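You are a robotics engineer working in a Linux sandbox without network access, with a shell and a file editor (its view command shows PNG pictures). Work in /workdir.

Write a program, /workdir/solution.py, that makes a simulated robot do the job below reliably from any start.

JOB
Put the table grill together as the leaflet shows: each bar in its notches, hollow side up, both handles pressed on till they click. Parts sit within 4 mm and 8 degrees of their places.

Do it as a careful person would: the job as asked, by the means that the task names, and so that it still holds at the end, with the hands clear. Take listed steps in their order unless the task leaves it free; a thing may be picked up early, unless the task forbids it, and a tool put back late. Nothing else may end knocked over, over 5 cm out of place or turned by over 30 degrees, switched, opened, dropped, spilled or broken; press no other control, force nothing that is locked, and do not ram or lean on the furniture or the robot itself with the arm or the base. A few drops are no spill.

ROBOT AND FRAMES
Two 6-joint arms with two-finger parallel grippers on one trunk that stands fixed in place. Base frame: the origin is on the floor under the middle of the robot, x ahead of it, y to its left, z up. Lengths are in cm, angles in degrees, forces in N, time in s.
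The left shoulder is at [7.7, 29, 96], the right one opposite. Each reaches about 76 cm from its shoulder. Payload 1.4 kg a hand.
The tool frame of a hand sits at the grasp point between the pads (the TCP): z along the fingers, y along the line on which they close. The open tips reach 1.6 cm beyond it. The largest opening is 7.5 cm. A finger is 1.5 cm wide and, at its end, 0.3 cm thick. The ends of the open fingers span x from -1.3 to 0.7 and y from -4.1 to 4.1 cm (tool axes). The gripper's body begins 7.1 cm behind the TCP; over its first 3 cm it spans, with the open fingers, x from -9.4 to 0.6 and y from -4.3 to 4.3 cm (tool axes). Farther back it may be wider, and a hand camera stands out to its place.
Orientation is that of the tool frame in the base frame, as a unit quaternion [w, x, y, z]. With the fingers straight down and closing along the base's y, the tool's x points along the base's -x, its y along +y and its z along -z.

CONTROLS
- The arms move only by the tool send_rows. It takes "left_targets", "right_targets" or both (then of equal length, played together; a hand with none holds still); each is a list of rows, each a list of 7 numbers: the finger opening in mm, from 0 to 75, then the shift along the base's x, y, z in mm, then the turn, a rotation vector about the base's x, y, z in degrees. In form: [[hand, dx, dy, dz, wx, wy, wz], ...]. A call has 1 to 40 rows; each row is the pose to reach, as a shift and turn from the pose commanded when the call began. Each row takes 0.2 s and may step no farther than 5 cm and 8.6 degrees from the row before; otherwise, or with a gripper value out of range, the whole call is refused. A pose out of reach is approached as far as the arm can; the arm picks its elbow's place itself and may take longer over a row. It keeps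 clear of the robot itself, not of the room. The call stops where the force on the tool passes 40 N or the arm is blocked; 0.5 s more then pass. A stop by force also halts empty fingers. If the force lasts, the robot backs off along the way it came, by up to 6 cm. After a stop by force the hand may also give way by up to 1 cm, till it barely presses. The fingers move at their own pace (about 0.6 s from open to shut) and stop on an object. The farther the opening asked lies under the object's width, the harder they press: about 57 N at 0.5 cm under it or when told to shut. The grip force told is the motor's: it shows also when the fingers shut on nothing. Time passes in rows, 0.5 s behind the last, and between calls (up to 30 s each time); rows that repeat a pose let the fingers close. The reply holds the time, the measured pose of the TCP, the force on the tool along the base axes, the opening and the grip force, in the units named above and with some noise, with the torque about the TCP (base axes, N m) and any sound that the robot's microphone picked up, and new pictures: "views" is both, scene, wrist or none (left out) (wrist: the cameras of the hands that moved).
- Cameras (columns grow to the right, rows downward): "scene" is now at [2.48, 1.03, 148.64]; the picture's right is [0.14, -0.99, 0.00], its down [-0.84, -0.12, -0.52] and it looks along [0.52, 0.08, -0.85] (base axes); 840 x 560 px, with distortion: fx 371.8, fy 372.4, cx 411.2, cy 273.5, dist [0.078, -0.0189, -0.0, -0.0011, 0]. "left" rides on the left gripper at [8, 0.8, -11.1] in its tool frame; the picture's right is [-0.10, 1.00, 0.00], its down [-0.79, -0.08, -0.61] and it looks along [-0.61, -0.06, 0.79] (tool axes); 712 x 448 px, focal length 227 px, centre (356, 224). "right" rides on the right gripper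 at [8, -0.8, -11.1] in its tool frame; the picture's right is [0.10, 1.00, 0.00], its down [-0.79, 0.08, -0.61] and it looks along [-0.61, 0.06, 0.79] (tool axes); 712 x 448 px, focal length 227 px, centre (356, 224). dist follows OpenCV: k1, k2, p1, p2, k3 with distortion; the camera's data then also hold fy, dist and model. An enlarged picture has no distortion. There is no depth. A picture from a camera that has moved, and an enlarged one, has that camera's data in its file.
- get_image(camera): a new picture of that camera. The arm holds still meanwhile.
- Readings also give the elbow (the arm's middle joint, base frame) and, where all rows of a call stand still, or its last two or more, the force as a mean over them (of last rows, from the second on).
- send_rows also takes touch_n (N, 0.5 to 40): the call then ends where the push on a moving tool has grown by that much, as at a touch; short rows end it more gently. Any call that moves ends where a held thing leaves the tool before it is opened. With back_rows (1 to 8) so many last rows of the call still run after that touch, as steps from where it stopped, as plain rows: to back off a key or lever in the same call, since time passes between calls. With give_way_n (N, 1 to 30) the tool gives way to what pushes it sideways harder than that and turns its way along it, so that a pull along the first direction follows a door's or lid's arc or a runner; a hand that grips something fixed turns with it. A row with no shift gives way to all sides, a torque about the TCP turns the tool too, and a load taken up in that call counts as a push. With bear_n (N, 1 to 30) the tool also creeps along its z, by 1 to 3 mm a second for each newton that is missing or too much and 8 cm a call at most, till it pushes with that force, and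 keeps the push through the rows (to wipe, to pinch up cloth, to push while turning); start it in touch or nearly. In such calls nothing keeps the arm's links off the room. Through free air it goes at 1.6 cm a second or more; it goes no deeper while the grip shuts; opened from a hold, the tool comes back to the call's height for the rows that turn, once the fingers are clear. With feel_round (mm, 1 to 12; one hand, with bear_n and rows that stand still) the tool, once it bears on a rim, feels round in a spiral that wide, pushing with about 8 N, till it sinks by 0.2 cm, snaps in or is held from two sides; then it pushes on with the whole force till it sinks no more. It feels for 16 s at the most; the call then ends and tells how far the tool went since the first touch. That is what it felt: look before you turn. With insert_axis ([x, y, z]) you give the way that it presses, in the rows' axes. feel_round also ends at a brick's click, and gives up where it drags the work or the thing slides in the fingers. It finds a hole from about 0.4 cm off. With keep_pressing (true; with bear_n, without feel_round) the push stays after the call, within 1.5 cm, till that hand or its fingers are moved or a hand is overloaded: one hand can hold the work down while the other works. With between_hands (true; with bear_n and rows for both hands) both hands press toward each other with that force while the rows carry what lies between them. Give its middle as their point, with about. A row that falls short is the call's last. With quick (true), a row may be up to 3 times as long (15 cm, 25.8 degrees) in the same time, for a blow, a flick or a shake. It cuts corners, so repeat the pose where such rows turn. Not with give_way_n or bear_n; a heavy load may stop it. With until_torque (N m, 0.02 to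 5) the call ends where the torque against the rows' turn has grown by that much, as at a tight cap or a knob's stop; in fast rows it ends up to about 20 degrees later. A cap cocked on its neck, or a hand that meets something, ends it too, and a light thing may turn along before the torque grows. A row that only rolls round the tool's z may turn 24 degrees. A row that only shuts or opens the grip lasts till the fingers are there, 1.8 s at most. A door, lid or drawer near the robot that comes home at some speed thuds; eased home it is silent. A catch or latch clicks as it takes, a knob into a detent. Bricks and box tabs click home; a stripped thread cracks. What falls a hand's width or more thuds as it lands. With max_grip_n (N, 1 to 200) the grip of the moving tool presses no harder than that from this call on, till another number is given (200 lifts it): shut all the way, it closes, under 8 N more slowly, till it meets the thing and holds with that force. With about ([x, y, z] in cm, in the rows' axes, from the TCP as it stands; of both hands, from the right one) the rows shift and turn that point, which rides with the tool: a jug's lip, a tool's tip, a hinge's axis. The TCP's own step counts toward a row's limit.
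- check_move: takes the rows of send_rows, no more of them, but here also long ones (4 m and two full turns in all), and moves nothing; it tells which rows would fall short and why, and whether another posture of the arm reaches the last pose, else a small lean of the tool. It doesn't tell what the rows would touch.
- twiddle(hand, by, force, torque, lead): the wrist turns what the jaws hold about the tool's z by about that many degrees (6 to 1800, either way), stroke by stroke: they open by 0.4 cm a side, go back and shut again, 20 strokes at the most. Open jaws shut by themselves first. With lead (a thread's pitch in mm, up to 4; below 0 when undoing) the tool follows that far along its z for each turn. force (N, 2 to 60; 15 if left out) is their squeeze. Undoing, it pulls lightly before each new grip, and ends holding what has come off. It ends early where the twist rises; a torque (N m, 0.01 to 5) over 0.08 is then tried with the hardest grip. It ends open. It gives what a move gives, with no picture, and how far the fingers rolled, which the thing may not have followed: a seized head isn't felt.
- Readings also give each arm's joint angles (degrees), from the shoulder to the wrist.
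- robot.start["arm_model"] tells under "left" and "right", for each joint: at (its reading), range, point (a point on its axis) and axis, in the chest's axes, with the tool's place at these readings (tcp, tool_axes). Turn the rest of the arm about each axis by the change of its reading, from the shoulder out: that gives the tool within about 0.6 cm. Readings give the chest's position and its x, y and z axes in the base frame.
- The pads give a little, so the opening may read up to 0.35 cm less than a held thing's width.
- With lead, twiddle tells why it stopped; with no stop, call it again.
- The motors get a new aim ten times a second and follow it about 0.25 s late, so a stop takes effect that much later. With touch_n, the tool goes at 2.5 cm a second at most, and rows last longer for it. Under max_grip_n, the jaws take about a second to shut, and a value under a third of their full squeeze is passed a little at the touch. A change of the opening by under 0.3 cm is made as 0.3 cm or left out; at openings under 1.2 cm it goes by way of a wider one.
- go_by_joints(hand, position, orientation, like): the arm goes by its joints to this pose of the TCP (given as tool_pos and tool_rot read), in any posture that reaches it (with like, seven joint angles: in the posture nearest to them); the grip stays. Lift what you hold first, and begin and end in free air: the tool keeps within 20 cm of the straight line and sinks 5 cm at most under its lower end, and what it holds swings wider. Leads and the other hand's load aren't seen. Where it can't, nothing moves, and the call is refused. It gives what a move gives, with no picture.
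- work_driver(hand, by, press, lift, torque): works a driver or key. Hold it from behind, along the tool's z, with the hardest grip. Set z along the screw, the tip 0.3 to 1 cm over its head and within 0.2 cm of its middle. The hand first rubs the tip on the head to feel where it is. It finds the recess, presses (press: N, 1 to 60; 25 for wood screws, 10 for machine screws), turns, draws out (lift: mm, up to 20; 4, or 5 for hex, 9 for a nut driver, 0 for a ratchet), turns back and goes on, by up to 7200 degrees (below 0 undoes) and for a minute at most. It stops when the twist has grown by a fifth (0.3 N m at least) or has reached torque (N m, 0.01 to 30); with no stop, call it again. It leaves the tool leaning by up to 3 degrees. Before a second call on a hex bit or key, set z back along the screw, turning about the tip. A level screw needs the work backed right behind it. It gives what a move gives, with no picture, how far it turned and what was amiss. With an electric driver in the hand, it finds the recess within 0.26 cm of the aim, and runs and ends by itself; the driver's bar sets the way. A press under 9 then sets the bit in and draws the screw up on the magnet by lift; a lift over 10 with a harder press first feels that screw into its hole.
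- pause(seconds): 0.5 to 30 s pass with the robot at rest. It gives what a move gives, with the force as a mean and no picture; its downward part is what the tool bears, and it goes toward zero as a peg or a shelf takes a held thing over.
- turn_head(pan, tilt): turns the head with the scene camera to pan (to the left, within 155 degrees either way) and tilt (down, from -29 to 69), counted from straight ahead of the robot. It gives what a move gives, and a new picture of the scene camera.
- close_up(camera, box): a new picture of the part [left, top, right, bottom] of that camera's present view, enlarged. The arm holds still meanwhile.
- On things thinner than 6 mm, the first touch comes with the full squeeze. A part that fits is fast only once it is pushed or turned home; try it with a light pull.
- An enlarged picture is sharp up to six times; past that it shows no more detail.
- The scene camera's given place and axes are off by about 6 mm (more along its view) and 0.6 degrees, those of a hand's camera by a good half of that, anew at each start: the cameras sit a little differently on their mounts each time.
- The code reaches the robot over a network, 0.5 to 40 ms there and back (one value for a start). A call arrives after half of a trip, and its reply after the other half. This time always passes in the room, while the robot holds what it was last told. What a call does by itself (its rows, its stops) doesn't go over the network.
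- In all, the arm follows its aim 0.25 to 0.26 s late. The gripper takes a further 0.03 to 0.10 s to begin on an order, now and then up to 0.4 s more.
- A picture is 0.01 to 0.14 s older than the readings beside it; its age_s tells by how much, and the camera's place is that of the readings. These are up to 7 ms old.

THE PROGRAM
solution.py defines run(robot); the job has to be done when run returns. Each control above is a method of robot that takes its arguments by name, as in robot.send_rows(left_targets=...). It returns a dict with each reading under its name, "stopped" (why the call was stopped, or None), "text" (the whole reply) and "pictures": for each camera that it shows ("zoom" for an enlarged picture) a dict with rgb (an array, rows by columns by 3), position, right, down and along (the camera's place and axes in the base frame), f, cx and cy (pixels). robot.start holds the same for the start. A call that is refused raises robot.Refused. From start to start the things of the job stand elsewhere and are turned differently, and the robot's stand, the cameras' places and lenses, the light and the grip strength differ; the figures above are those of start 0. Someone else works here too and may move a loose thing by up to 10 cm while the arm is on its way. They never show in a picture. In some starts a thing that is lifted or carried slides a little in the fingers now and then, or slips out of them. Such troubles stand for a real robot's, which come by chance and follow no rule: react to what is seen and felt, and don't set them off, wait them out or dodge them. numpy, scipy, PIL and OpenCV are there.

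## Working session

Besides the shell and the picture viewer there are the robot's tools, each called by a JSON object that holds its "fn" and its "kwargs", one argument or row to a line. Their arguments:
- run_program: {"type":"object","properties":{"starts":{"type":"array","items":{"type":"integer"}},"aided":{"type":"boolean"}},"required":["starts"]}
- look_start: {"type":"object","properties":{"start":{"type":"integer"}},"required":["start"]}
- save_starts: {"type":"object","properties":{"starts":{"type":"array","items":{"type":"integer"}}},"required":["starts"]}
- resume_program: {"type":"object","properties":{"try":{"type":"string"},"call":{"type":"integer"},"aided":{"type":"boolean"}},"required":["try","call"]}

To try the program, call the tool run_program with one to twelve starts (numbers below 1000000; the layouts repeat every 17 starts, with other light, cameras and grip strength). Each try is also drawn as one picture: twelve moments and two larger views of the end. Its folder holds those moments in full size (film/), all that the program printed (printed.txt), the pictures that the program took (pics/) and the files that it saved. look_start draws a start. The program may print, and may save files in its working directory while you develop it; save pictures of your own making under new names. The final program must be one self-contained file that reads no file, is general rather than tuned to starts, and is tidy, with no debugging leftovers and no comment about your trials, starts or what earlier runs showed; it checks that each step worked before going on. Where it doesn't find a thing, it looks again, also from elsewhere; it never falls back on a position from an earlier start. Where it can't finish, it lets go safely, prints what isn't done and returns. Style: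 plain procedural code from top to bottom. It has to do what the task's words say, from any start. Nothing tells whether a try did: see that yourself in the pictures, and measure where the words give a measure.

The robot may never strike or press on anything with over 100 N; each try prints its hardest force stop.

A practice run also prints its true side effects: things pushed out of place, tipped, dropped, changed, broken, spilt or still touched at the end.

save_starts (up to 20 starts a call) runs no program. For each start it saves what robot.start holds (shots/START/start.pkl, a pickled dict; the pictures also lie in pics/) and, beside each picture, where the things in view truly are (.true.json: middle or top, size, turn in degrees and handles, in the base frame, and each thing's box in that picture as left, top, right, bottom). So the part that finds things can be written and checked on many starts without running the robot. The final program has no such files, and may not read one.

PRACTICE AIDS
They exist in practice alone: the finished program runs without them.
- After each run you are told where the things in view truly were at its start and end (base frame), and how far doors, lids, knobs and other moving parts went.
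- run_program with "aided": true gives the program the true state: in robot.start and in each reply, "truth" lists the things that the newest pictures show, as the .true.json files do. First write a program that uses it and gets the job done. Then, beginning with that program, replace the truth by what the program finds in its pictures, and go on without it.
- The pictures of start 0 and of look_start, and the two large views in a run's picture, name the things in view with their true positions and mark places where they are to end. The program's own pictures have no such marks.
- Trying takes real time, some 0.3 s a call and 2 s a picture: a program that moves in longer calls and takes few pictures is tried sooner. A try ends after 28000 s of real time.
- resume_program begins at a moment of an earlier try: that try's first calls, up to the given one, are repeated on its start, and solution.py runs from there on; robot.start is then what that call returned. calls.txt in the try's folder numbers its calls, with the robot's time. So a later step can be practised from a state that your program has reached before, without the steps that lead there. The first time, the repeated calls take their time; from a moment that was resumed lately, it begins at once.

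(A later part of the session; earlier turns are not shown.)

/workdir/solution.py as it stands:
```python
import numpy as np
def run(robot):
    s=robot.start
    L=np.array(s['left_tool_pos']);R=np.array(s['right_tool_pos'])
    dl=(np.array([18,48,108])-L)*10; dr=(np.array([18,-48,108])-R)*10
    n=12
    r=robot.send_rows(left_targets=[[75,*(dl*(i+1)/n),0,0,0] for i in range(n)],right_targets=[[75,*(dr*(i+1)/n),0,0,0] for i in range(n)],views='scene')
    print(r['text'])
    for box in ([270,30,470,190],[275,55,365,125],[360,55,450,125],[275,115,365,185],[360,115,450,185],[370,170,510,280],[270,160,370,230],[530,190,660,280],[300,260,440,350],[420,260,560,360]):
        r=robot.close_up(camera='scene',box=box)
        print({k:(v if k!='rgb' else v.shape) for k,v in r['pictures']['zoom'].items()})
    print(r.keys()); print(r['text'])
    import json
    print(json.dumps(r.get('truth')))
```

View /workdir/pics/m1.png

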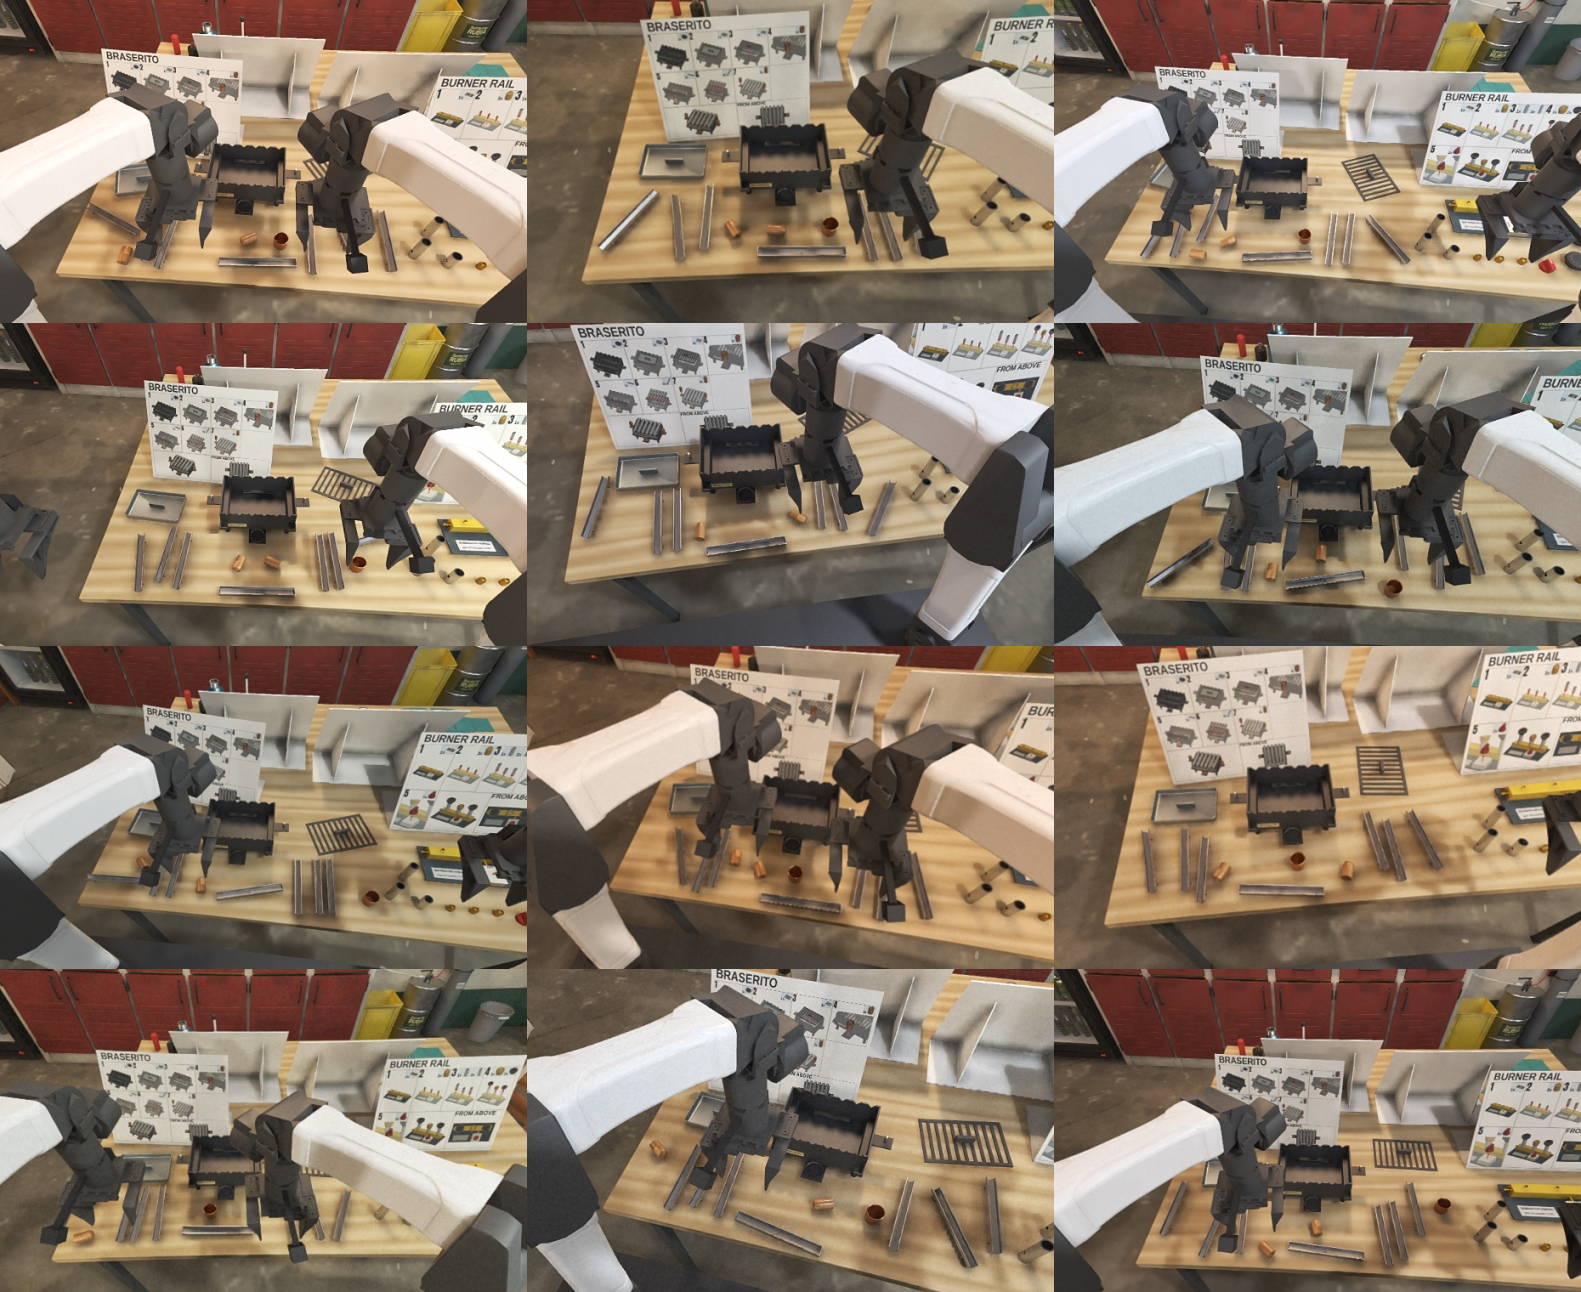

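```bash
mkdir -p /workdir/dev; cd /workdir/dev; cat > kin.py <<'EOF'
import numpy as np, pickle, json
from scipy.spatial.transform import Rotation as Rot
def rot(axis,deg):
    a=np.asarray(axis,float); return Rot.from_rotvec(a/np.linalg.norm(a)*np.radians(deg)).as_matrix()
def fk_model(m,q):
    p=np.array(m['tcp'],float); R=np.array(m['tool_axes']).T
    for j in range(6,-1,-1):
        if np.linalg.norm(m['axis'][j])<.5: continue
        Q=rot(m['axis'][j],q[j]-m['at'][j]); c=np.array(m['point'][j])
        p=c+Q@(p-c); R=Q@R
    return p+[0,0,96],R
LO=np.array([-148,-88,2,-88,2,-118.]);HI=np.array([173,118,175,88,178,118.])
L1,L2,L3,L4,OFF,BEND=26.4,25.22,7.38,16.65,4.4,13.76
def ik(side,p,R):
    """side=+1 left, -1 right"""
    w=p-L4*R[:,2]-OFF*R[:,0]-np.array([6,30*side,96])
    az=np.arctan2(w[1],w[0]); e=np.array([np.cos(az),np.sin(az),0]); n=np.array([-e[1],e[0],0])
    z=R[:,2]; pitch=np.arctan2(z@e,z[2])%(2*np.pi)
    r=w@e-2-L3*np.sin(pitch); h=w[2]-L3*np.cos(pitch)
    d=np.hypot(r,h); c=(d*d-L1*L1-L2*L2)/(2*L1*L2)
    if c>1: return None,L1+L2-d
    el=np.arccos(max(c,-1)); sh=np.arctan2(r,h)-np.arctan2(L2*np.sin(el),L1+L2*np.cos(el))
    q2=np.degrees(sh); q3=np.degrees(el)+BEND; q4=np.degrees(pitch)-q2-q3
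    q5=np.degrees(np.arcsin(z@n))
    a5=np.cos(pitch)*e-np.sin(pitch)*np.array([0,0,1.])
    q6=np.degrees(np.arctan2(np.cross(a5,R[:,0])@z,a5@R[:,0]))
    return np.array([-side*np.degrees(az),q2,q3,q4,90+side*q5,-side*q6]),L1+L2-d
if __name__=='__main__':
    rng=np.random.default_rng(0)
    for s in (0,4,6,10):
        d=pickle.load(open(f'../shots/{s}/start.pkl','rb'))
        for h,side in(('left',1),('right',-1)):
            m=d['arm_model'][h]; print(h,d[h+'_tool_pos'],d[h+'_tool_rot'],m['range'])
            for k in range(2):
                q=np.array(m['at'])+rng.uniform(-30,30,7)*k; q[2]=0
                p,R=fk_model(m,q); print(np.round(np.delete(q,2),2),np.round(ik(side,p,R)[0],2))
EOF
python3 kin.py
```

```text
left [30.41, 13.58, 100.26] [0.001, 0.005, 1.0, -0.003] [[-148.0, 173.0], [-88.0, 118.0], [0.0, 0.0], [2.0, 175.0], [-88.0, 88.0], [2.0, 178.0], [-118.0, 118.0]]
[29.64 13.13 84.78 81.9  89.76 29.01] [29.64 13.14 84.75 81.9  89.76 29.01]
[ 43.41  15.75 103.73  52.06 111.2    1.03] [ 43.43  15.75 103.72  52.07 111.21   1.05]
right [25.69, -8.84, 100.24] [-0.001, -0.005, 1.0, 0.005] [[-148.0, 173.0], [-88.0, 118.0], [0.0, 0.0], [2.0, 175.0], [-88.0, 88.0], [2.0, 178.0], [-118.0, 118.0]]
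[41.07 10.51 88.02 81.11 89.48 40.5 ] [41.07 10.52 88.01 81.11 89.48 40.5 ]
[ 18.53  20.75  94.94  74.13 119.31  69.35] [ 18.54  20.77  94.93  74.13 119.31  69.37]
left [31.61, 23.75, 100.2] [0.003, 0.002, 1.0, 0.001] [[-148.0, 173.0], [-88.0, 118.0], [0.0, 0.0], [2.0, 175.0], [-88.0, 88.0], [2.0, 178.0], [-118.0, 118.0]]
[11.9   7.41 91.64 80.68 90.18 11.66] [11.9   7.42 91.62 80.69 90.19 11.66]
[  0.51   6.56 117.68  72.15  94.47   0.97] [  0.52   6.57 117.67  72.15  94.48   0.98]
right [30.33, -38.86, 99.6] [-0.01, 0.005, 1.0, 0.001] [[-148.0, 173.0], [-88.0, 118.0], [0.0, 0.0], [2.0, 175.0], [-88.0, 88.0], [2.0, 178.0], [-118.0, 118.0]]
[-17.11   7.25  93.42  80.37  90.19 -16.5 ] [-17.11   7.27  93.4   80.37  90.19 -16.5 ]
[  2.85  24.48 116.01  53.88  80.36 -37.48] [  2.84  24.51 115.98  53.89  80.36 -37.49]
left [26.96, 45.21, 99.9] [-0.003, -0.003, 1.0, 0.004] [[-148.0, 173.0], [-88.0, 118.0], [0.0, 0.0], [2.0, 175.0], [-88.0, 88.0], [2.0, 178.0], [-118.0, 118.0]]
[-30.7    5.26  94.81  79.99  90.57 -30.3 ] [-30.69   5.27  94.79  80.    90.57 -30.29]
[-25.88  -6.82  76.78 106.52  82.48 -53.97] [-25.87  -6.8   76.74 106.54  82.47 -53.96]
right [30.78, -12.86, 100.24] [0.002, -0.005, 1.0, 0.0] [[-148.0, 173.0], [-88.0, 118.0], [0.0, 0.0], [2.0, 175.0], [-88.0, 88.0], [2.0, 178.0], [-118.0, 118.0]]
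[30.56 14.74 82.71 82.33 90.11 29.92] [30.56 14.75 82.71 82.33 90.11 29.92]
[60.27 41.68 98.17 82.18 91.87 47.07] [60.27 41.69 98.17 82.17 91.86 47.07]
left [28.16, 43.62, 99.84] [-0.004, -0.003, 1.0, 0.004] [[-148.0, 173.0], [-88.0, 118.0], [0.0, 0.0], [2.0, 175.0], [-88.0, 88.0], [2.0, 178.0], [-118.0, 118.0]]
[-26.91   6.04  94.2   80.    90.62 -26.48] [-26.91   6.05  94.19  80.    90.62 -26.48]
[  1.17 -23.08 123.07 107.43  69.55   1.88] [  1.14 -23.07 123.06 107.44  69.56   1.85]
right [24.25, -48.75, 100.01] [-0.002, 0.004, 1.0, -0.004] [[-148.0, 173.0], [-88.0, 118.0], [0.0, 0.0], [2.0, 175.0], [-88.0, 88.0], [2.0, 178.0], [-118.0, 118.0]]
[-39.34   4.81  95.03  80.01  90.54 -38.83] [-39.35   4.83  95.    80.02  90.54 -38.83]
[-37.     1.38  67.46  93.93  97.4  -67.13] [-37.     1.4   67.42  93.95  97.41 -67.12]
```

```bash
cd /workdir/dev; cat > base0.py <<'EOF'
import numpy as np, pickle, time
from scipy.spatial.transform import Rotation as Rot
SIDE={'left':1,'right':-1}
L1,L2,L3,L4,OFF,BEND=26.4,25.22,7.38,16.65,4.4,13.76
LO=np.array([-148,-88,2,-88,2,-118.]);HI=np.array([173,118,175,88,178,118.])
def rot(v): return Rot.from_rotvec(np.radians(v)).as_matrix()
def rotvec(R): return np.degrees(Rot.from_matrix(R).as_rotvec())
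def ik(hand,p,R):
    side=SIDE[hand]
    w=p-L4*R[:,2]-OFF*R[:,0]-np.array([6,30*side,96])
    az=np.arctan2(w[1],w[0]); e=np.array([np.cos(az),np.sin(az),0]); n=np.array([-e[1],e[0],0])
    z=R[:,2]; pitch=np.arctan2(z@e,z[2])%(2*np.pi)
    r=w@e-2-L3*np.sin(pitch); h=w[2]-L3*np.cos(pitch)
    d=np.hypot(r,h); c=(d*d-L1*L1-L2*L2)/(2*L1*L2)
    el=np.arccos(np.clip(c,-1,1)); sh=np.arctan2(r,h)-np.arctan2(L2*np.sin(el),L1+L2*np.cos(el))
    q2=np.degrees(sh); q3=np.degrees(el)+BEND; q4=np.degrees(pitch)-q2-q3
    q5=np.degrees(np.arcsin(z@n))
    a5=np.cos(pitch)*e-np.sin(pitch)*np.array([0,0,1.])
    q6=np.degrees(np.arctan2(np.cross(a5,R[:,0])@z,a5@R[:,0]))
    return np.array([-side*np.degrees(az),q2,q3,q4,90+side*q5,-side*q6]),L1+L2-d
def fk(hand,q):
    side=SIDE[hand]; az=np.radians(-side*q[0]); e=np.array([np.cos(az),np.sin(az),0]); n=np.array([-e[1],e[0],0]); up=np.array([0,0,1.])
    d=lambda a: np.sin(np.radians(a))*e+np.cos(np.radians(a))*up
    pitch=q[1]+q[2]+q[3]
    w=np.array([6,30*side,96])+2*e+L1*d(q[1])+L2*d(q[1]+q[2]-BEND)+L3*d(pitch)
    q5=np.radians(side*(q[4]-90)); z=np.cos(q5)*d(pitch)+np.sin(q5)*n
    x=rot(z*-side*q[5])@d(pitch+90)
    return w+L4*z+OFF*x,np.column_stack([x,np.cross(z,x),z])
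DOWN=np.diag([-1.,1,-1])
def tool(yaw=0,tilt=0,roll=0): return rot([0,0,yaw])@rot([0,-tilt,0])@DOWN@rot([0,0,roll])
def ok(hand,p,R):
    q,s=ik(hand,np.array(p,float),R); return s>0.2 and (q>LO+1).all() and (q<HI-1).all()
def reading(r,hand):
    w,x,y,z=r[hand+'_tool_rot']; return np.array(r[hand+'_tool_pos'],float),Rot.from_quat([x,y,z,w]).as_matrix()
S={}; LOG=[]
def init(robot):
    S['robot']=robot; S['cmd']={h:reading(robot.start,h) for h in SIDE}; S['open']={h:75 for h in SIDE}; S['last']=robot.start
def go(views='none',joint=True,hold=2,**t):
    kw={k:t.pop(k) for k in list(t) if k not in SIDE}
    paths={}
    for n in range(2,200):
        good=True
        for h,tg in t.items():
            p1,R1=np.array(tg[0],float),tg[1]; p0,R0=S['cmd'][h]
            if joint:
                q0,q1=ik(h,p0,R0)[0],ik(h,p1,R1)[0]
                P=[fk(h,q0+(q1-q0)*i/n) for i in range(n+1)]
            else: P=[(p0+(p1-p0)*i/n,rot(rotvec(R1@R0.T)*i/n)@R0) for i in range(n+1)]
            paths[h]=P[1:]+[P[-1]]*hold
            good&=all(np.linalg.norm(a[0]-b[0])<3.5 and np.linalg.norm(rotvec(a[1]@b[1].T))<7 for a,b in zip(P,P[1:]))
        if good: break
    for h,tg in t.items():
        if len(tg)>2: S['open'][h]=tg[2]
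    for i in range(0,n+hold,20):
        a={}
        for h in t:
            p0,R0=S['cmd'][h]; seg=paths[h][i:i+20]
            a[h+'_targets']=[[float(S['open'][h]),*map(float,(p-p0)*10),*map(float,rotvec(R@R0.T))] for p,R in seg]; S['cmd'][h]=seg[-1]
        r=S['robot'].send_rows(views=views if i+20>=n+hold else 'none',**a,**kw); S['last']=r
        if r['stopped']: print('STOP',r['text']); break
    LOG.append(dict(r=r,cmd=dict(S['cmd'])))
    for h in t:
        p,R=reading(r,h); print(h,np.round(S['cmd'][h][0],1),'err',np.round(p-S['cmd'][h][0],2),np.round(rotvec(R@S['cmd'][h][1].T),1),'F',r[h+'_ft_force'],r[h+'_opening'],r[h+'_grasp_force'])
    return r
def zoom(cam,box):
    r=S['robot'].close_up(camera=cam,box=[int(b) for b in box]); LOG.append(dict(r=r,cam=cam,box=box)); return r
def proj(c,P):
    d=np.atleast_2d(P)-c['position']; z=d@c['along']; return np.column_stack([c['cx']+c['f']*(d@c['right'])/z,c['cy']+c['f']*(d@c['down'])/z])
def zoom_at(cam,c,P,half):
    u,v=proj(c,np.array(P,float))[0]; H,W=c['rgb'].shape[:2]; hv=half*H/W
    u=np.clip(u,half,W-half); v=np.clip(v,hv,H-hv)
    return zoom(cam,[u-half,v-hv,u+half,v+hv])
def save():
    for e in LOG:
        for p in e['r'].get('pictures',{}).values(): p.pop('rgb',None)
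    pickle.dump(LOG,open('log.pkl','wb'))
EOF
cat > e1.py <<'EOF'
def run(robot):
    init(robot)
    PARK={'left':fk('left',[-45,10,85,70,90,0]),'right':fk('right',[-45,10,85,70,90,0])}
    r=go(views='scene',**PARK)
    c=r['pictures']['scene']
    zoom_at('scene',c,[55.8,4.5,79],75)
    for h,p,R in [('left',[40,8,92],tool(-10,10)),('left',[54,8,96],tool(-20,30)),('left',[44,22,90],tool(-50,20)),('left',[50,5,86],tool(0,33)),('left',[58,32,88],tool(0,33)),('left',[40,26,82],tool(0,10)),
                  ('left',*PARK['left']),
                  ('right',[42,0,92],tool(15,20)),('right',[48,-16,90],tool(50,25)),('right',[60,-30,88],tool(0,35)),('right',[38,-3,81],tool(20,20)),('right',[40,-34,82],tool(0,10))]:
        print(ok(h,p,R),np.round(ik(h,np.array(p,float),R)[0]))
        r=go(views='both',**{h:(p,R)})
        if np.allclose(p,PARK['left'][0]): continue
        zoom(h,[178,40,534,264])
    save()
EOF
python3 - <<'EOF'
exec(open('base0.py').read())
print(fk('left',[-45,10,85,70,90,0]))
for h,p,R in [('left',[40,8,92],tool(-10,10)),('left',[54,8,96],tool(-20,30)),('left',[44,22,90],tool(-50,20)),('left',[50,5,86],tool(0,33)),('left',[58,32,88],tool(0,33)),('left',[40,26,82],tool(0,10)),('right',[42,0,92],tool(15,20)),('right',[48,-16,90],tool(50,25)),('right',[60,-30,88],tool(0,35)),('right',[38,-3,81],tool(20,20)),('right',[40,-34,82],tool(0,10))]:
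    q,s=ik(h,np.array(p,float),R); print(ok(h,p,R),np.round(q),round(s,1),np.round(fk(h,q)[0]-p,3), np.abs(fk(h,q)[1]-R).max())
EOF
```

```text
(array([ 29.6735583 ,  53.6735583 , 101.48982551]), array([[-0.6830127 , -0.70710678,  0.1830127 ],
       [-0.6830127 ,  0.70710678,  0.1830127 ],
       [-0.25881905,  0.        , -0.96592583]]))
True [32. 31. 78. 62. 94. 22.] 7.9 [0. 0. 0.] 2.220446049250313e-16
True [25. 42. 54. 54. 93.  4.] 3.2 [-0.  0. -0.] 2.220446049250313e-16
True [ 10.  21.  98.  46.  77. -38.] 13.4 [-0. -0.  0.] 2.220446049250313e-16
True [ 33.  39.  83.  30. 107.  28.] 9.2 [-0.  0. -0.] 4.440892098500626e-16
True [-2. 38. 80. 29. 89. -2.] 8.4 [ 0.  0. -0.] 2.220446049250313e-16
True [  6.  25. 111.  34.  91.   6.] 17.6 [0. 0. 0.] 3.3306690738754696e-16
True [41. 37. 69. 56. 99. 24.] 5.8 [-0. -0.  0.] 3.3306690738754696e-16
True [ 16.  28.  88.  43.  76. -31.] 10.5 [0. 0. 0.] 3.885780586188048e-16
True [ 0. 41. 76. 28. 90.  0.] 7.5 [0. 0. 0.] 3.3306690738754696e-16
True [ 41.  33. 102.  26.  97.  20.] 14.4 [-0. -0.  0.] 3.885780586188048e-16
True [ -6.  25. 111.  34.  89.  -6.] 17.6 [0. 0. 0.] 3.3306690738754696e-16
```

```bash
cd /workdir/dev; sed -i 's/\[50,5,86\]/[50,5,88]/' e1.py; cat base0.py e1.py > ../solution.py
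```

```text
(no output)
```

{"fn": "run_program", "kwargs": {
  "starts": [0]
}}

```text
start 0: the program ran to its end; ended at 41 s after 26 calls; force stops 0; side effects: none; picture: runs/004_start0/film.png
truly, at the start (base frame, cm): table grill middle [55.8, 4.5, 79.2], turned -89.0 degrees; ash pan middle [64.8, 32.4, 75.1], turned -94.0 degrees; coal grate middle [67.1, -30.3, 75.1], turned 149.0 degrees; grease cup middle [39.5, -35.7, 75.8], turned -177.0 degrees; grease gutter middle [33.0, 4.3, 74.8], turned -88.0 degrees; grill bar middle [41.5, 24.5, 75.0], turned -90.0 degrees; grill bar middle [41.2, 30.0, 75.0], turned -95.0 degrees; grill bar middle [42.1, 41.7, 75.0], turned -127.0 degrees; grill bar middle [41.1, -15.0, 75.0], turned -89.0 degrees; grill bar middle [41.3, -22.3, 75.0], turned -78.0 degrees; grill bar middle [41.1, -2.6, 75.0], turned -9.0 degrees; wooden handle middle [32.5, 18.7, 75.5], turned -87.0 degrees; wooden handle middle [39.5, 12.1, 75.5], turned 17.0 degrees; long mixer tube middle [40.0, -42.0, 77.7], turned -90.0 degrees
truly, at the end (base frame, cm): table grill middle [54.8, 5.1, 79.2], turned -98.0 degrees; ash pan middle [64.8, 32.4, 75.1], turned -94.0 degrees; coal grate middle [67.1, -30.3, 75.1], turned 149.0 degrees; grease cup middle [39.5, -35.7, 75.8], turned -177.0 degrees; grease gutter middle [33.0, 4.3, 74.8], turned -88.0 degrees; grill bar middle [41.5, 24.5, 75.0], turned -90.0 degrees; grill bar middle [41.2, 30.0, 75.0], turned -95.0 degrees; grill bar middle [42.1, 41.7, 75.0], turned -127.0 degrees; grill bar middle [41.1, -15.0, 75.0], turned -89.0 degrees; grill bar middle [41.3, -22.3, 75.0], turned -78.0 degrees; grill bar middle [41.1, -2.6, 75.0], turned -9.0 degrees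; wooden handle middle [32.5, 18.7, 75.5], turned -87.0 degrees; wooden handle middle [39.5, 12.1, 75.5], turned 17.0 degrees; long mixer tube middle [40.0, -42.0, 77.7], turned -90.0 degrees; long mixer tube middle [47.0, -47.0, 77.7], turned -90.0 degrees; short mixer tube middle [38.0, -50.0, 76.5], turned -90.0 degrees
left [ 29.7  53.7 101.5] err [-0.08 -0.22 -0.57] [-0.7  1.5  0.6] F [3.0, 3.5, 0.8] 7.5 0.0
right [ 29.7 -53.7 101.5] err [-0.46  0.47 -0.69] [ 1.7  2.2 -0.4] F [-1.0, 2.5, -3.2] 7.5 0.1
True [32. 31. 78. 62. 94. 22.]
left [40.  8. 92.] err [-0.32  0.21 -0.02] [-0.2  0.9 -1. ] F [-4.3, 3.9, -0.6] 7.5 0.0
True [25. 42. 54. 54. 93.  4.]
left [54.  8. 96.] err [-0.6   0.35  0.55] [0.3 0.4 0.8] F [-8.8, 3.6, -2.2] 7.5 0.0
True [ 10.  21.  98.  46.  77. -38.]
left [44. 22. 90.] err [ 0.17 -0.07 -0.68] [1.  1.2 1. ] F [6.1, -1.2, -0.4] 7.5 0.1
True [ 33.  37.  81.  34. 107.  28.]
left [50.  5. 88.] err [-0.71  0.38  0.18] [ 0.3  1.1 -1.1] F [-6.5, 4.6, -0.7] 7.5 0.1
True [-2. 38. 80. 29. 89. -2.]
left [58. 32. 88.] err [-0.41  0.12  0.71] [0.4 0.5 1.2] F [-4.5, -0.3, 0.6] 7.5 0.1
True [  6.  25. 111.  34.  91.   6.]
left [40. 26. 82.] err [ 0.28  0.18 -0.31] [-0.5  0.4 -0.4] F [5.4, -0.1, -1.2] 7.5 0.0
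True [-45.  10.  85.  70.  90.  -0.]
left [ 29.7  53.7 101.5] err [-0.18  0.11 -1.02] [-0.5  1.3  0.7] F [-0.2, -0.3, -3.4] 7.5 0.1
True [41. 37. 69. 56. 99. 24.]
right [42. -0. 92.] err [-0.86 -0.33  0.12] [-0.3  0.7  0.5] F [-5.4, -4.2, -1.7] 7.5 0.1
True [ 16.  28.  88.  43.  76. -31.]
right [ 48. -16.  90.] err [-0.19 -0.14 -0.83] [-0.8  1.3 -1. ] F [6.2, 1.8, 0.1] 7.5 0.1
True [ 0. 41. 76. 28. 90.  0.]
right [ 60. -30.  88.] err [-0.71  0.06  0.21] [0.3 0.8 1. ] F [-7.9, 0.2, 0.0] 7.5 0.0
True [ 41.  33. 102.  26.  97.  20.]
right [38. -3. 81.] err [ 5.94 -4.86  2.27] [ -8.3 -11.7  -7.7] F [10.2, -9.5, 6.6] 7.38 0.1
True [ -6.  25. 111.  34.  89.  -6.]
right [ 40. -34.  82.] err [ 0.6   0.03 -0.19] [-0.4 -0.1 -0.3] F [5.1, 0.2, -1.5] 7.5 0.1
```

```bash
cd /workdir; ls runs/*/ | tail -12; ls runs/004*/pics | grep png | tr '\n' ' '; cat runs/004*/printed.txt | grep -v True
```

```text
pics
printed.txt
solution.py

runs/004_start0/:
calls.txt
film
film.png
log.pkl
pics
printed.txt
solution.py
000_left.png 000_right.png 000_scene.png 001_scene.png 002_zoom.png 003_left.png 003_scene.png 004_zoom.png 005_left.png 005_scene.png 006_zoom.png 007_left.png 007_scene.png 008_zoom.png 009_left.png 009_scene.png 010_zoom.png 011_left.png 011_scene.png 012_zoom.png 013_left.png 013_scene.png 014_zoom.png 015_left.png 015_scene.png 017_right.png 017_scene.png 018_zoom.png 019_right.png 019_scene.png 020_zoom.png 021_right.png 021_scene.png 022_zoom.png 023_right.png 023_scene.png 024_zoom.png 025_right.png 025_scene.png 026_zoom.png left [ 29.7  53.7 101.5] err [-0.08 -0.22 -0.57] [-0.7  1.5  0.6] F [3.0, 3.5, 0.8] 7.5 0.0
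right [ 29.7 -53.7 101.5] err [-0.46  0.47 -0.69] [ 1.7  2.2 -0.4] F [-1.0, 2.5, -3.2] 7.5 0.1
left [40.  8. 92.] err [-0.32  0.21 -0.02] [-0.2  0.9 -1. ] F [-4.3, 3.9, -0.6] 7.5 0.0
left [54.  8. 96.] err [-0.6   0.35  0.55] [0.3 0.4 0.8] F [-8.8, 3.6, -2.2] 7.5 0.0
left [44. 22. 90.] err [ 0.17 -0.07 -0.68] [1.  1.2 1. ] F [6.1, -1.2, -0.4] 7.5 0.1
left [50.  5. 88.] err [-0.71  0.38  0.18] [ 0.3  1.1 -1.1] F [-6.5, 4.6, -0.7] 7.5 0.1
left [58. 32. 88.] err [-0.41  0.12  0.71] [0.4 0.5 1.2] F [-4.5, -0.3, 0.6] 7.5 0.1
left [40. 26. 82.] err [ 0.28  0.18 -0.31] [-0.5  0.4 -0.4] F [5.4, -0.1, -1.2] 7.5 0.0
left [ 29.7  53.7 101.5] err [-0.18  0.11 -1.02] [-0.5  1.3  0.7] F [-0.2, -0.3, -3.4] 7.5 0.1
right [42. -0. 92.] err [-0.86 -0.33  0.12] [-0.3  0.7  0.5] F [-5.4, -4.2, -1.7] 7.5 0.1
right [ 48. -16.  90.] err [-0.19 -0.14 -0.83] [-0.8  1.3 -1. ] F [6.2, 1.8, 0.1] 7.5 0.1
right [ 60. -30.  88.] err [-0.71  0.06  0.21] [0.3 0.8 1. ] F [-7.9, 0.2, 0.0] 7.5 0.0
right [38. -3. 81.] err [ 5.94 -4.86  2.27] [ -8.3 -11.7  -7.7] F [10.2, -9.5, 6.6] 7.38 0.1
right [ 40. -34.  82.] err [ 0.6   0.03 -0.19] [-0.4 -0.1 -0.3] F [5.1, 0.2, -1.5] 7.5 0.1
```

```bash
cd /workdir/runs/004_start0/pics; python3 -c "
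import cv2,numpy as np
ims=[cv2.imread(f) for f in ['003_left.png','005_left.png','009_left.png','011_left.png','013_left.png','021_right.png']]
cv2.imwrite('/workdir/pics/m2.png',np.vstack([np.hstack(ims[i:i+2]) for i in range(0,6,2)]))
"; cat 004_zoom.json
```

```text
{"position": [30.27, 10.88, 101.62], "right": [0.2826, 0.9592, 0.0084], "down": [0.6527, -0.1986, 0.7311], "along": [0.703, -0.2011, -0.6822], "f": 453.2, "cx": 356.0, "cy": 368.0, "age_s": 0.032}
```

View /workdir/pics/m2.png

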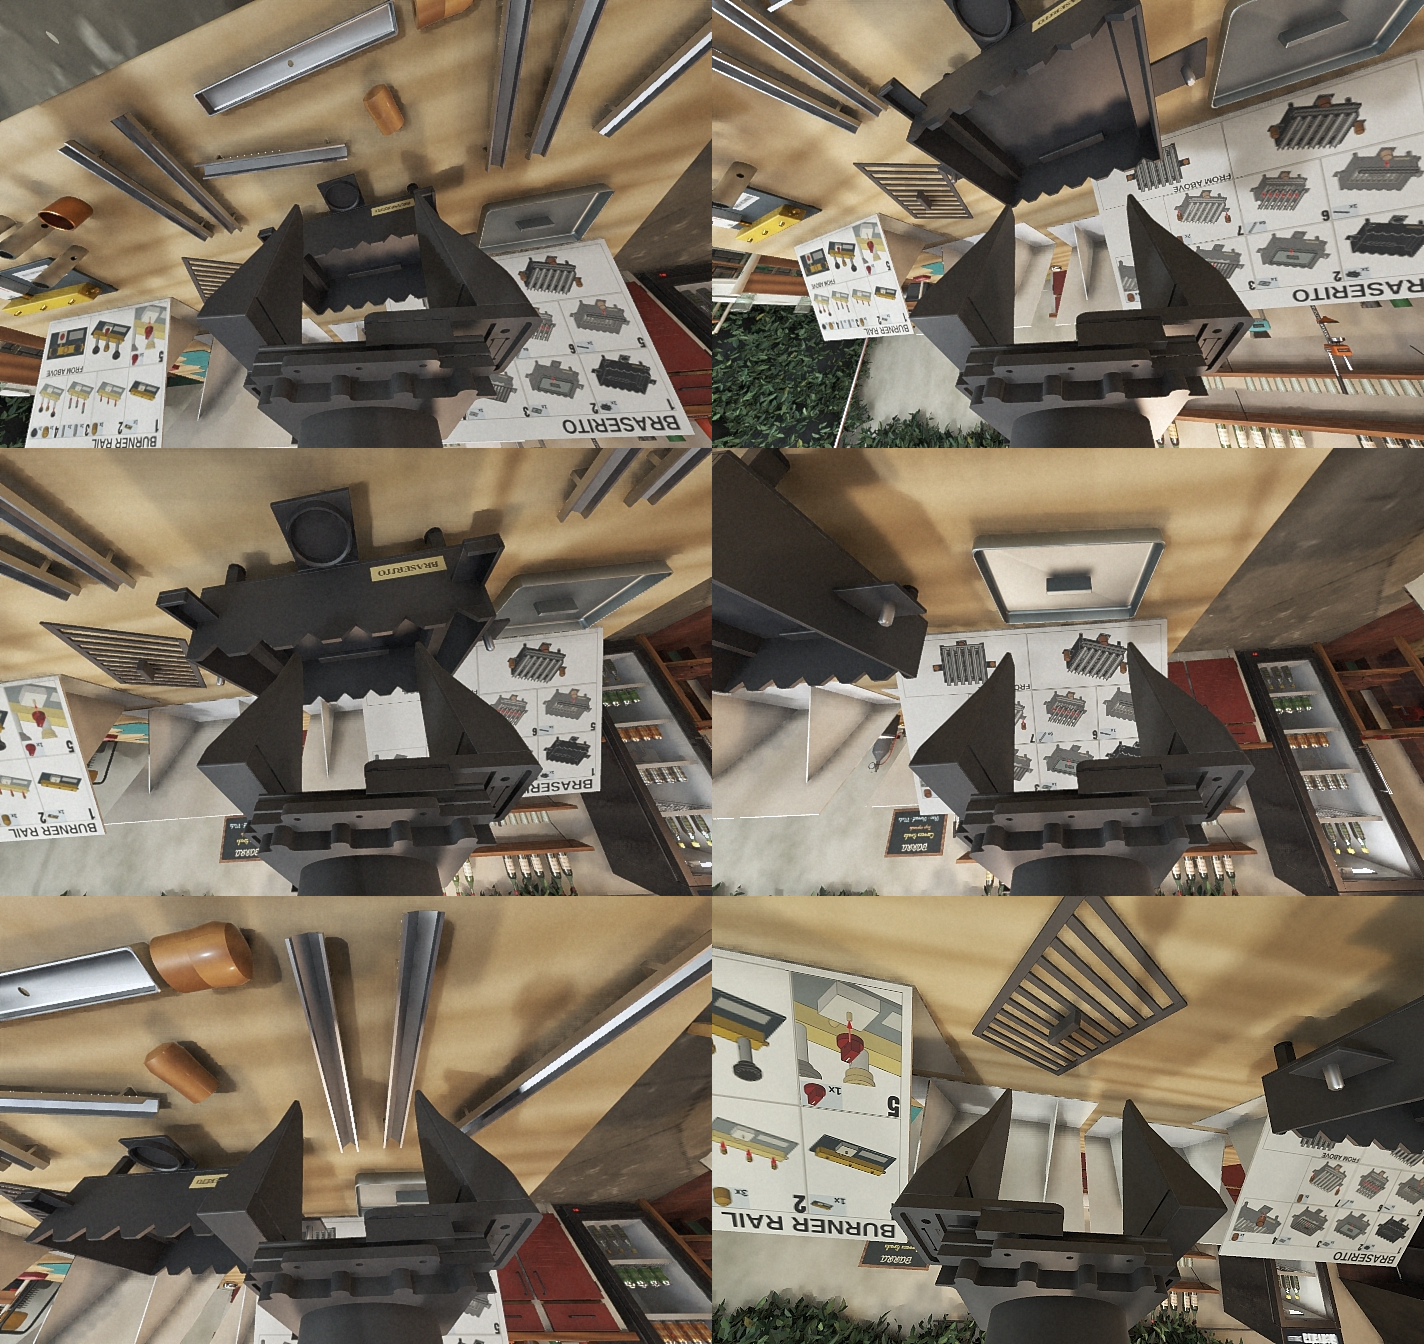

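View /workdir/runs/004_start0/pics/010_zoom.png

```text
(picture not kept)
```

```bash
cd /workdir/runs/004_start0/pics; python3 -c "
import cv2,numpy as np
g=lambda f:(255*(cv2.imread(f)[::-1,::-1]/255.)**0.6).astype(np.uint8)
ims=[g(f) for f in ['006_zoom.png','008_zoom.png','020_zoom.png','018_zoom.png','024_zoom.png','022_zoom.png']]
cv2.imwrite('/workdir/pics/m2.png',np.vstack([np.hstack(ims[i:i+2]) for i in range(0,6,2)]))
ims=[cv2.imread(f)[60:400,150:700] for f in ['003_scene.png','009_scene.png','011_scene.png','021_scene.png']]
cv2.imwrite('/workdir/pics/m3.png',np.vstack([np.hstack(ims[i:i+2]) for i in range(0,4,2)]))
"
```

```text
(no output)
```

View /workdir/pics/m2.png

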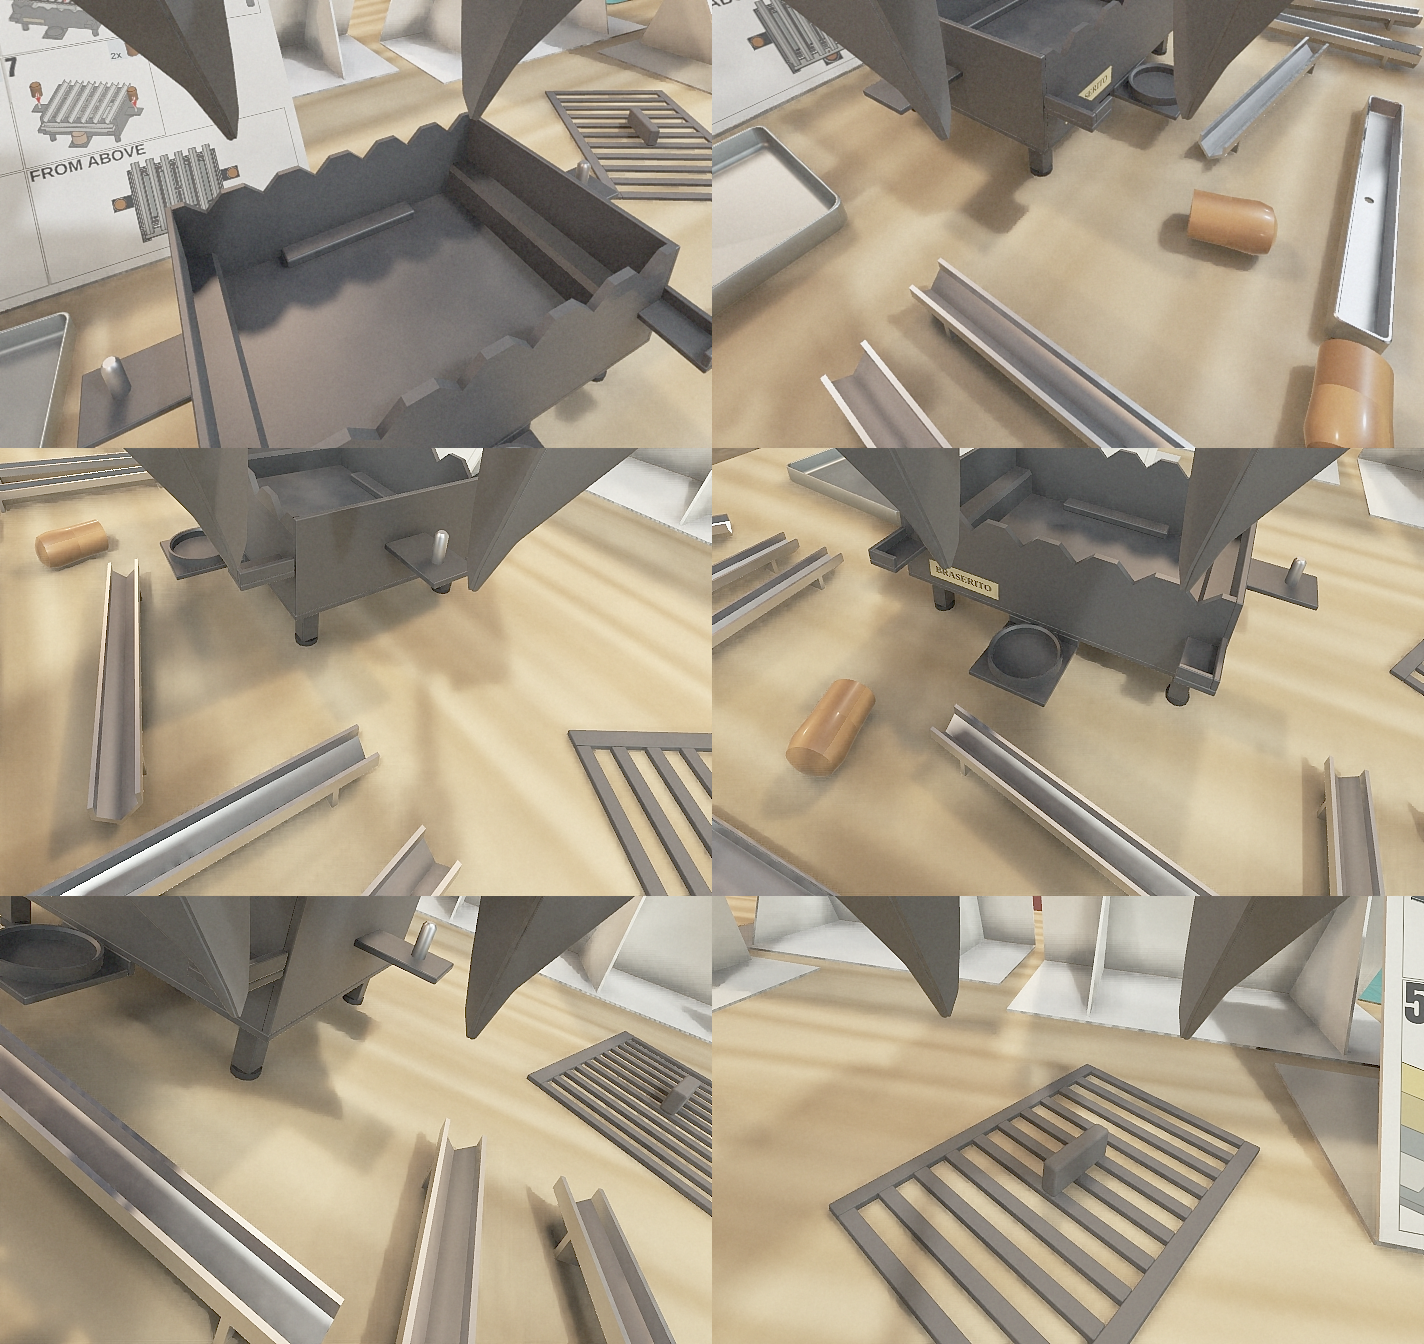

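View /workdir/pics/m3.png

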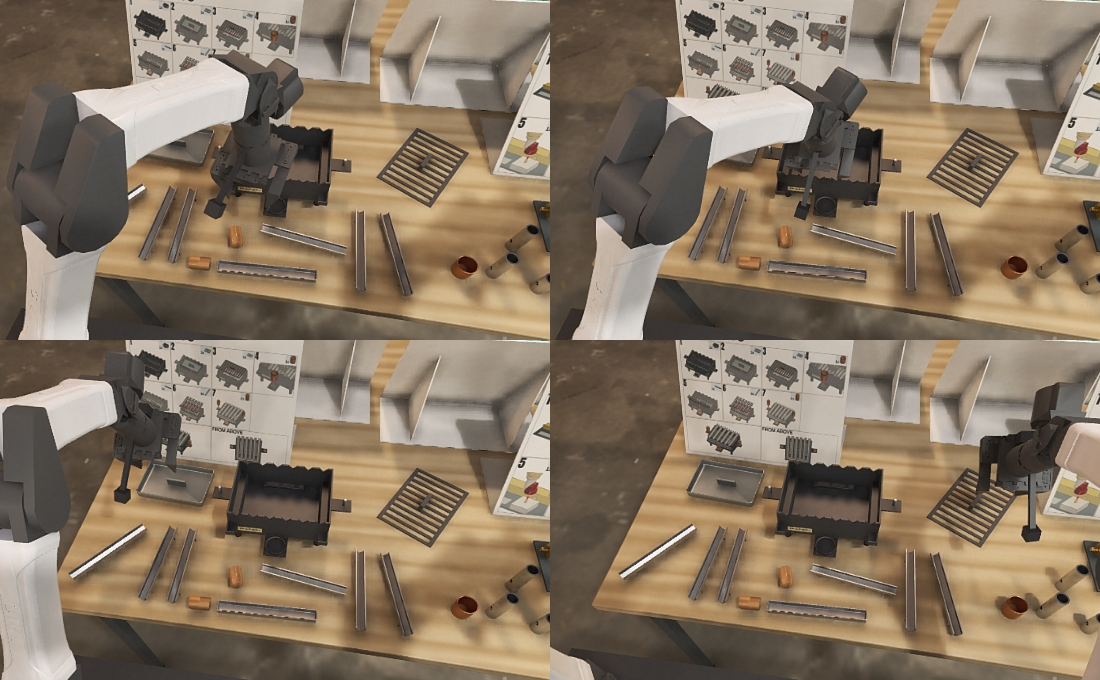

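```bash
cd /workdir/dev; cat > ba0.py <<'EOF'
import numpy as np, json
from scipy.optimize import least_squares
exec(open('base0.py').read())
def cam(f):
    c=json.load(open(f+'.json')); return {k:np.array(v) if isinstance(v,list) else v for k,v in c.items()}
P0=dict(U=7.9,V=11.2,zf=9,zb=10.5,zsf=9,zsb=10.5,pitch=3.5,nf=8,nb=9.5,pu=1.5,zp=6,pv=14.5,zpin=8.5,cu=12.8,cv=2.5,zc=1.5,z0=2.5,lu=7,lv=9.5,l0=4,l1=8.5,lz0=3.5,lz1=4.8)
def pts(p):
    g=type('o',(),p); d={}
    for s,n in((1,'L'),(-1,'R')):
        d[n+'tf']=[-g.U,s*g.V,g.zsf]; d[n+'tb']=[g.U,s*g.V,g.zsb]; d[n+'bf']=[-g.U,s*g.V,g.z0]
        d[n+'pb']=[g.pu,s*16,g.zp]; d[n+'pf']=[-g.pu,s*16,g.zp]; d[n+'pin']=[0,s*g.pv,g.zpin]; d[n+'c']=[-(20.7-g.U),s*g.cv,g.zc]; d[n+'leg']=[-g.lu,s*g.lv,0.2]
    for i in range(6): d[f'f{i}']=[-g.U,(2.5-i)*g.pitch,g.nf]; d[f'b{i}']=[g.U-.4,(2.5-i)*g.pitch,g.nb]
    d['l00']=[-g.U,g.l1,g.lz0]; d['l10']=[-g.U,g.l0,g.lz0]; d['l11']=[-g.U,g.l0,g.lz1]; d['l01']=[-g.U,g.l1,g.lz1]
    return d
r=lambda x,y:(711-x,447-y)
obs=[('../runs/003_start0/pics/007_zoom',dict(Ltf=(93,320),Ltb=(155,52),Rtb=(643,96),Rtf=(629,377),f0=(143,339),f1=(230,348),f2=(315,356),f3=(400,365),f4=(486,375),f5=(577,384),b0=(200,70),b1=(279,79),b2=(357,86),b3=(435,94),b4=(513,102),b5=(591,112),Lpb=(34,185),Lpf=(19,244),Rpb=(735,257),Rpf=(734,317),Lpin=(57,188),Rpin=(704,254),Lc=(281,537),Rc=(399,548),Lleg=(152,432),Rleg=(558,477),l00=(151,409),l10=(277,422),l11=(276,403),l01=(149,390))),
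('../runs/004_start0/pics/010_zoom',dict(Ltf=(636,254),Rtf=(17,345),Rbf=(48,200),f0=(562,240),f1=(457,256),f2=(354,270),f3=(258,286),f4=(165,301),f5=(76,315),b1=(440,395),b2=(385,402),b3=(335,410),b4=(283,416),Lc=(343,5),Rc=(186,37),l00=(529,136),l10=(385,159),l11=(388,186),l01=(538,162),Lpin=(625,318),Rpin=(85,386),Lleg=(511,93),Rleg=(117,163))),
('../runs/004_start0/pics/020_zoom',dict(Rtf=r(297,517-448),Rbf=r(297,615-448),Rpin=r(440,533-448),Rleg=r(306,636-448),Rc=r(176,575-448),Lc=r(160,541-448),Rpf=r(434,581-448))),
('../runs/004_start0/pics/006_zoom',dict(Ltb=r(166,208),Rtb=r(480,115),Rtf=r(680,247),Lpin=r(109,361),Lpb=r(81,376),Lpf=r(78,444),b0=r(207,213),b1=r(264,193),b2=r(315,174),b3=r(365,157),b4=r(410,143),b5=r(452,129)))]
keys=list(P0); cams=[cam(o[0]) for o in obs]
def res(x):
    p=dict(zip(keys,x)); d=pts(p); out=[]
    for i,(f,o) in enumerate(obs):
        v=x[len(keys)+6*i:][:6]
        W=np.array([d[k] for k in o])@rot([0,0,1]).T+[58.3,4.55,74]
        c=dict(cams[i]); Q=rot(v[3:]); c['position']=c['position']+v[:3]
        for a in('right','down','along'): c[a]=Q@c[a]
        out+=list((proj(c,W)+0*.5-np.array(list(o.values()))).ravel()); out+=list(v*0.05)
    out.append((p['zsb']-10.5)*1)
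    return np.array(out)
s=least_squares(res,np.r_[list(P0.values()),np.zeros(24)],loss='soft_l1')
print({k:round(v,2) for k,v in zip(keys,s.x)}); print(np.round(s.x[len(keys):].reshape(-1,6),2)); print(np.sqrt(np.mean(s.fun**2)),np.abs(s.fun).max())
EOF
python3 ba0.py
```

```text
{'U': np.float64(7.91), 'V': np.float64(11.19), 'zf': np.float64(10.26), 'zb': np.float64(11.24), 'zsf': np.float64(10.65), 'zsb': np.float64(10.48), 'pitch': np.float64(3.61), 'nf': np.float64(9.7), 'nb': np.float64(9.8), 'pu': np.float64(1.68), 'zp': np.float64(7.42), 'pv': np.float64(14.35), 'zpin': np.float64(9.35), 'cu': np.float64(13.66), 'cv': np.float64(2.58), 'zc': np.float64(3.12), 'z0': np.float64(3.76), 'lu': np.float64(6.27), 'lv': np.float64(9.55), 'l0': np.float64(3.41), 'l1': np.float64(9.05), 'lz0': np.float64(4.62), 'lz1': np.float64(6.03)}
[[ 0.28 -0.68  0.18  0.25  0.4   0.45]
 [ 0.01  0.61 -0.21  1.86  1.76 -0.56]
 [ 0.09 -0.82 -0.02 -1.14 -2.23  3.21]
 [-0.54 -0.48 -0.1   2.15  1.2   0.9 ]]
1.2021225197260001 8.258055267875022
```

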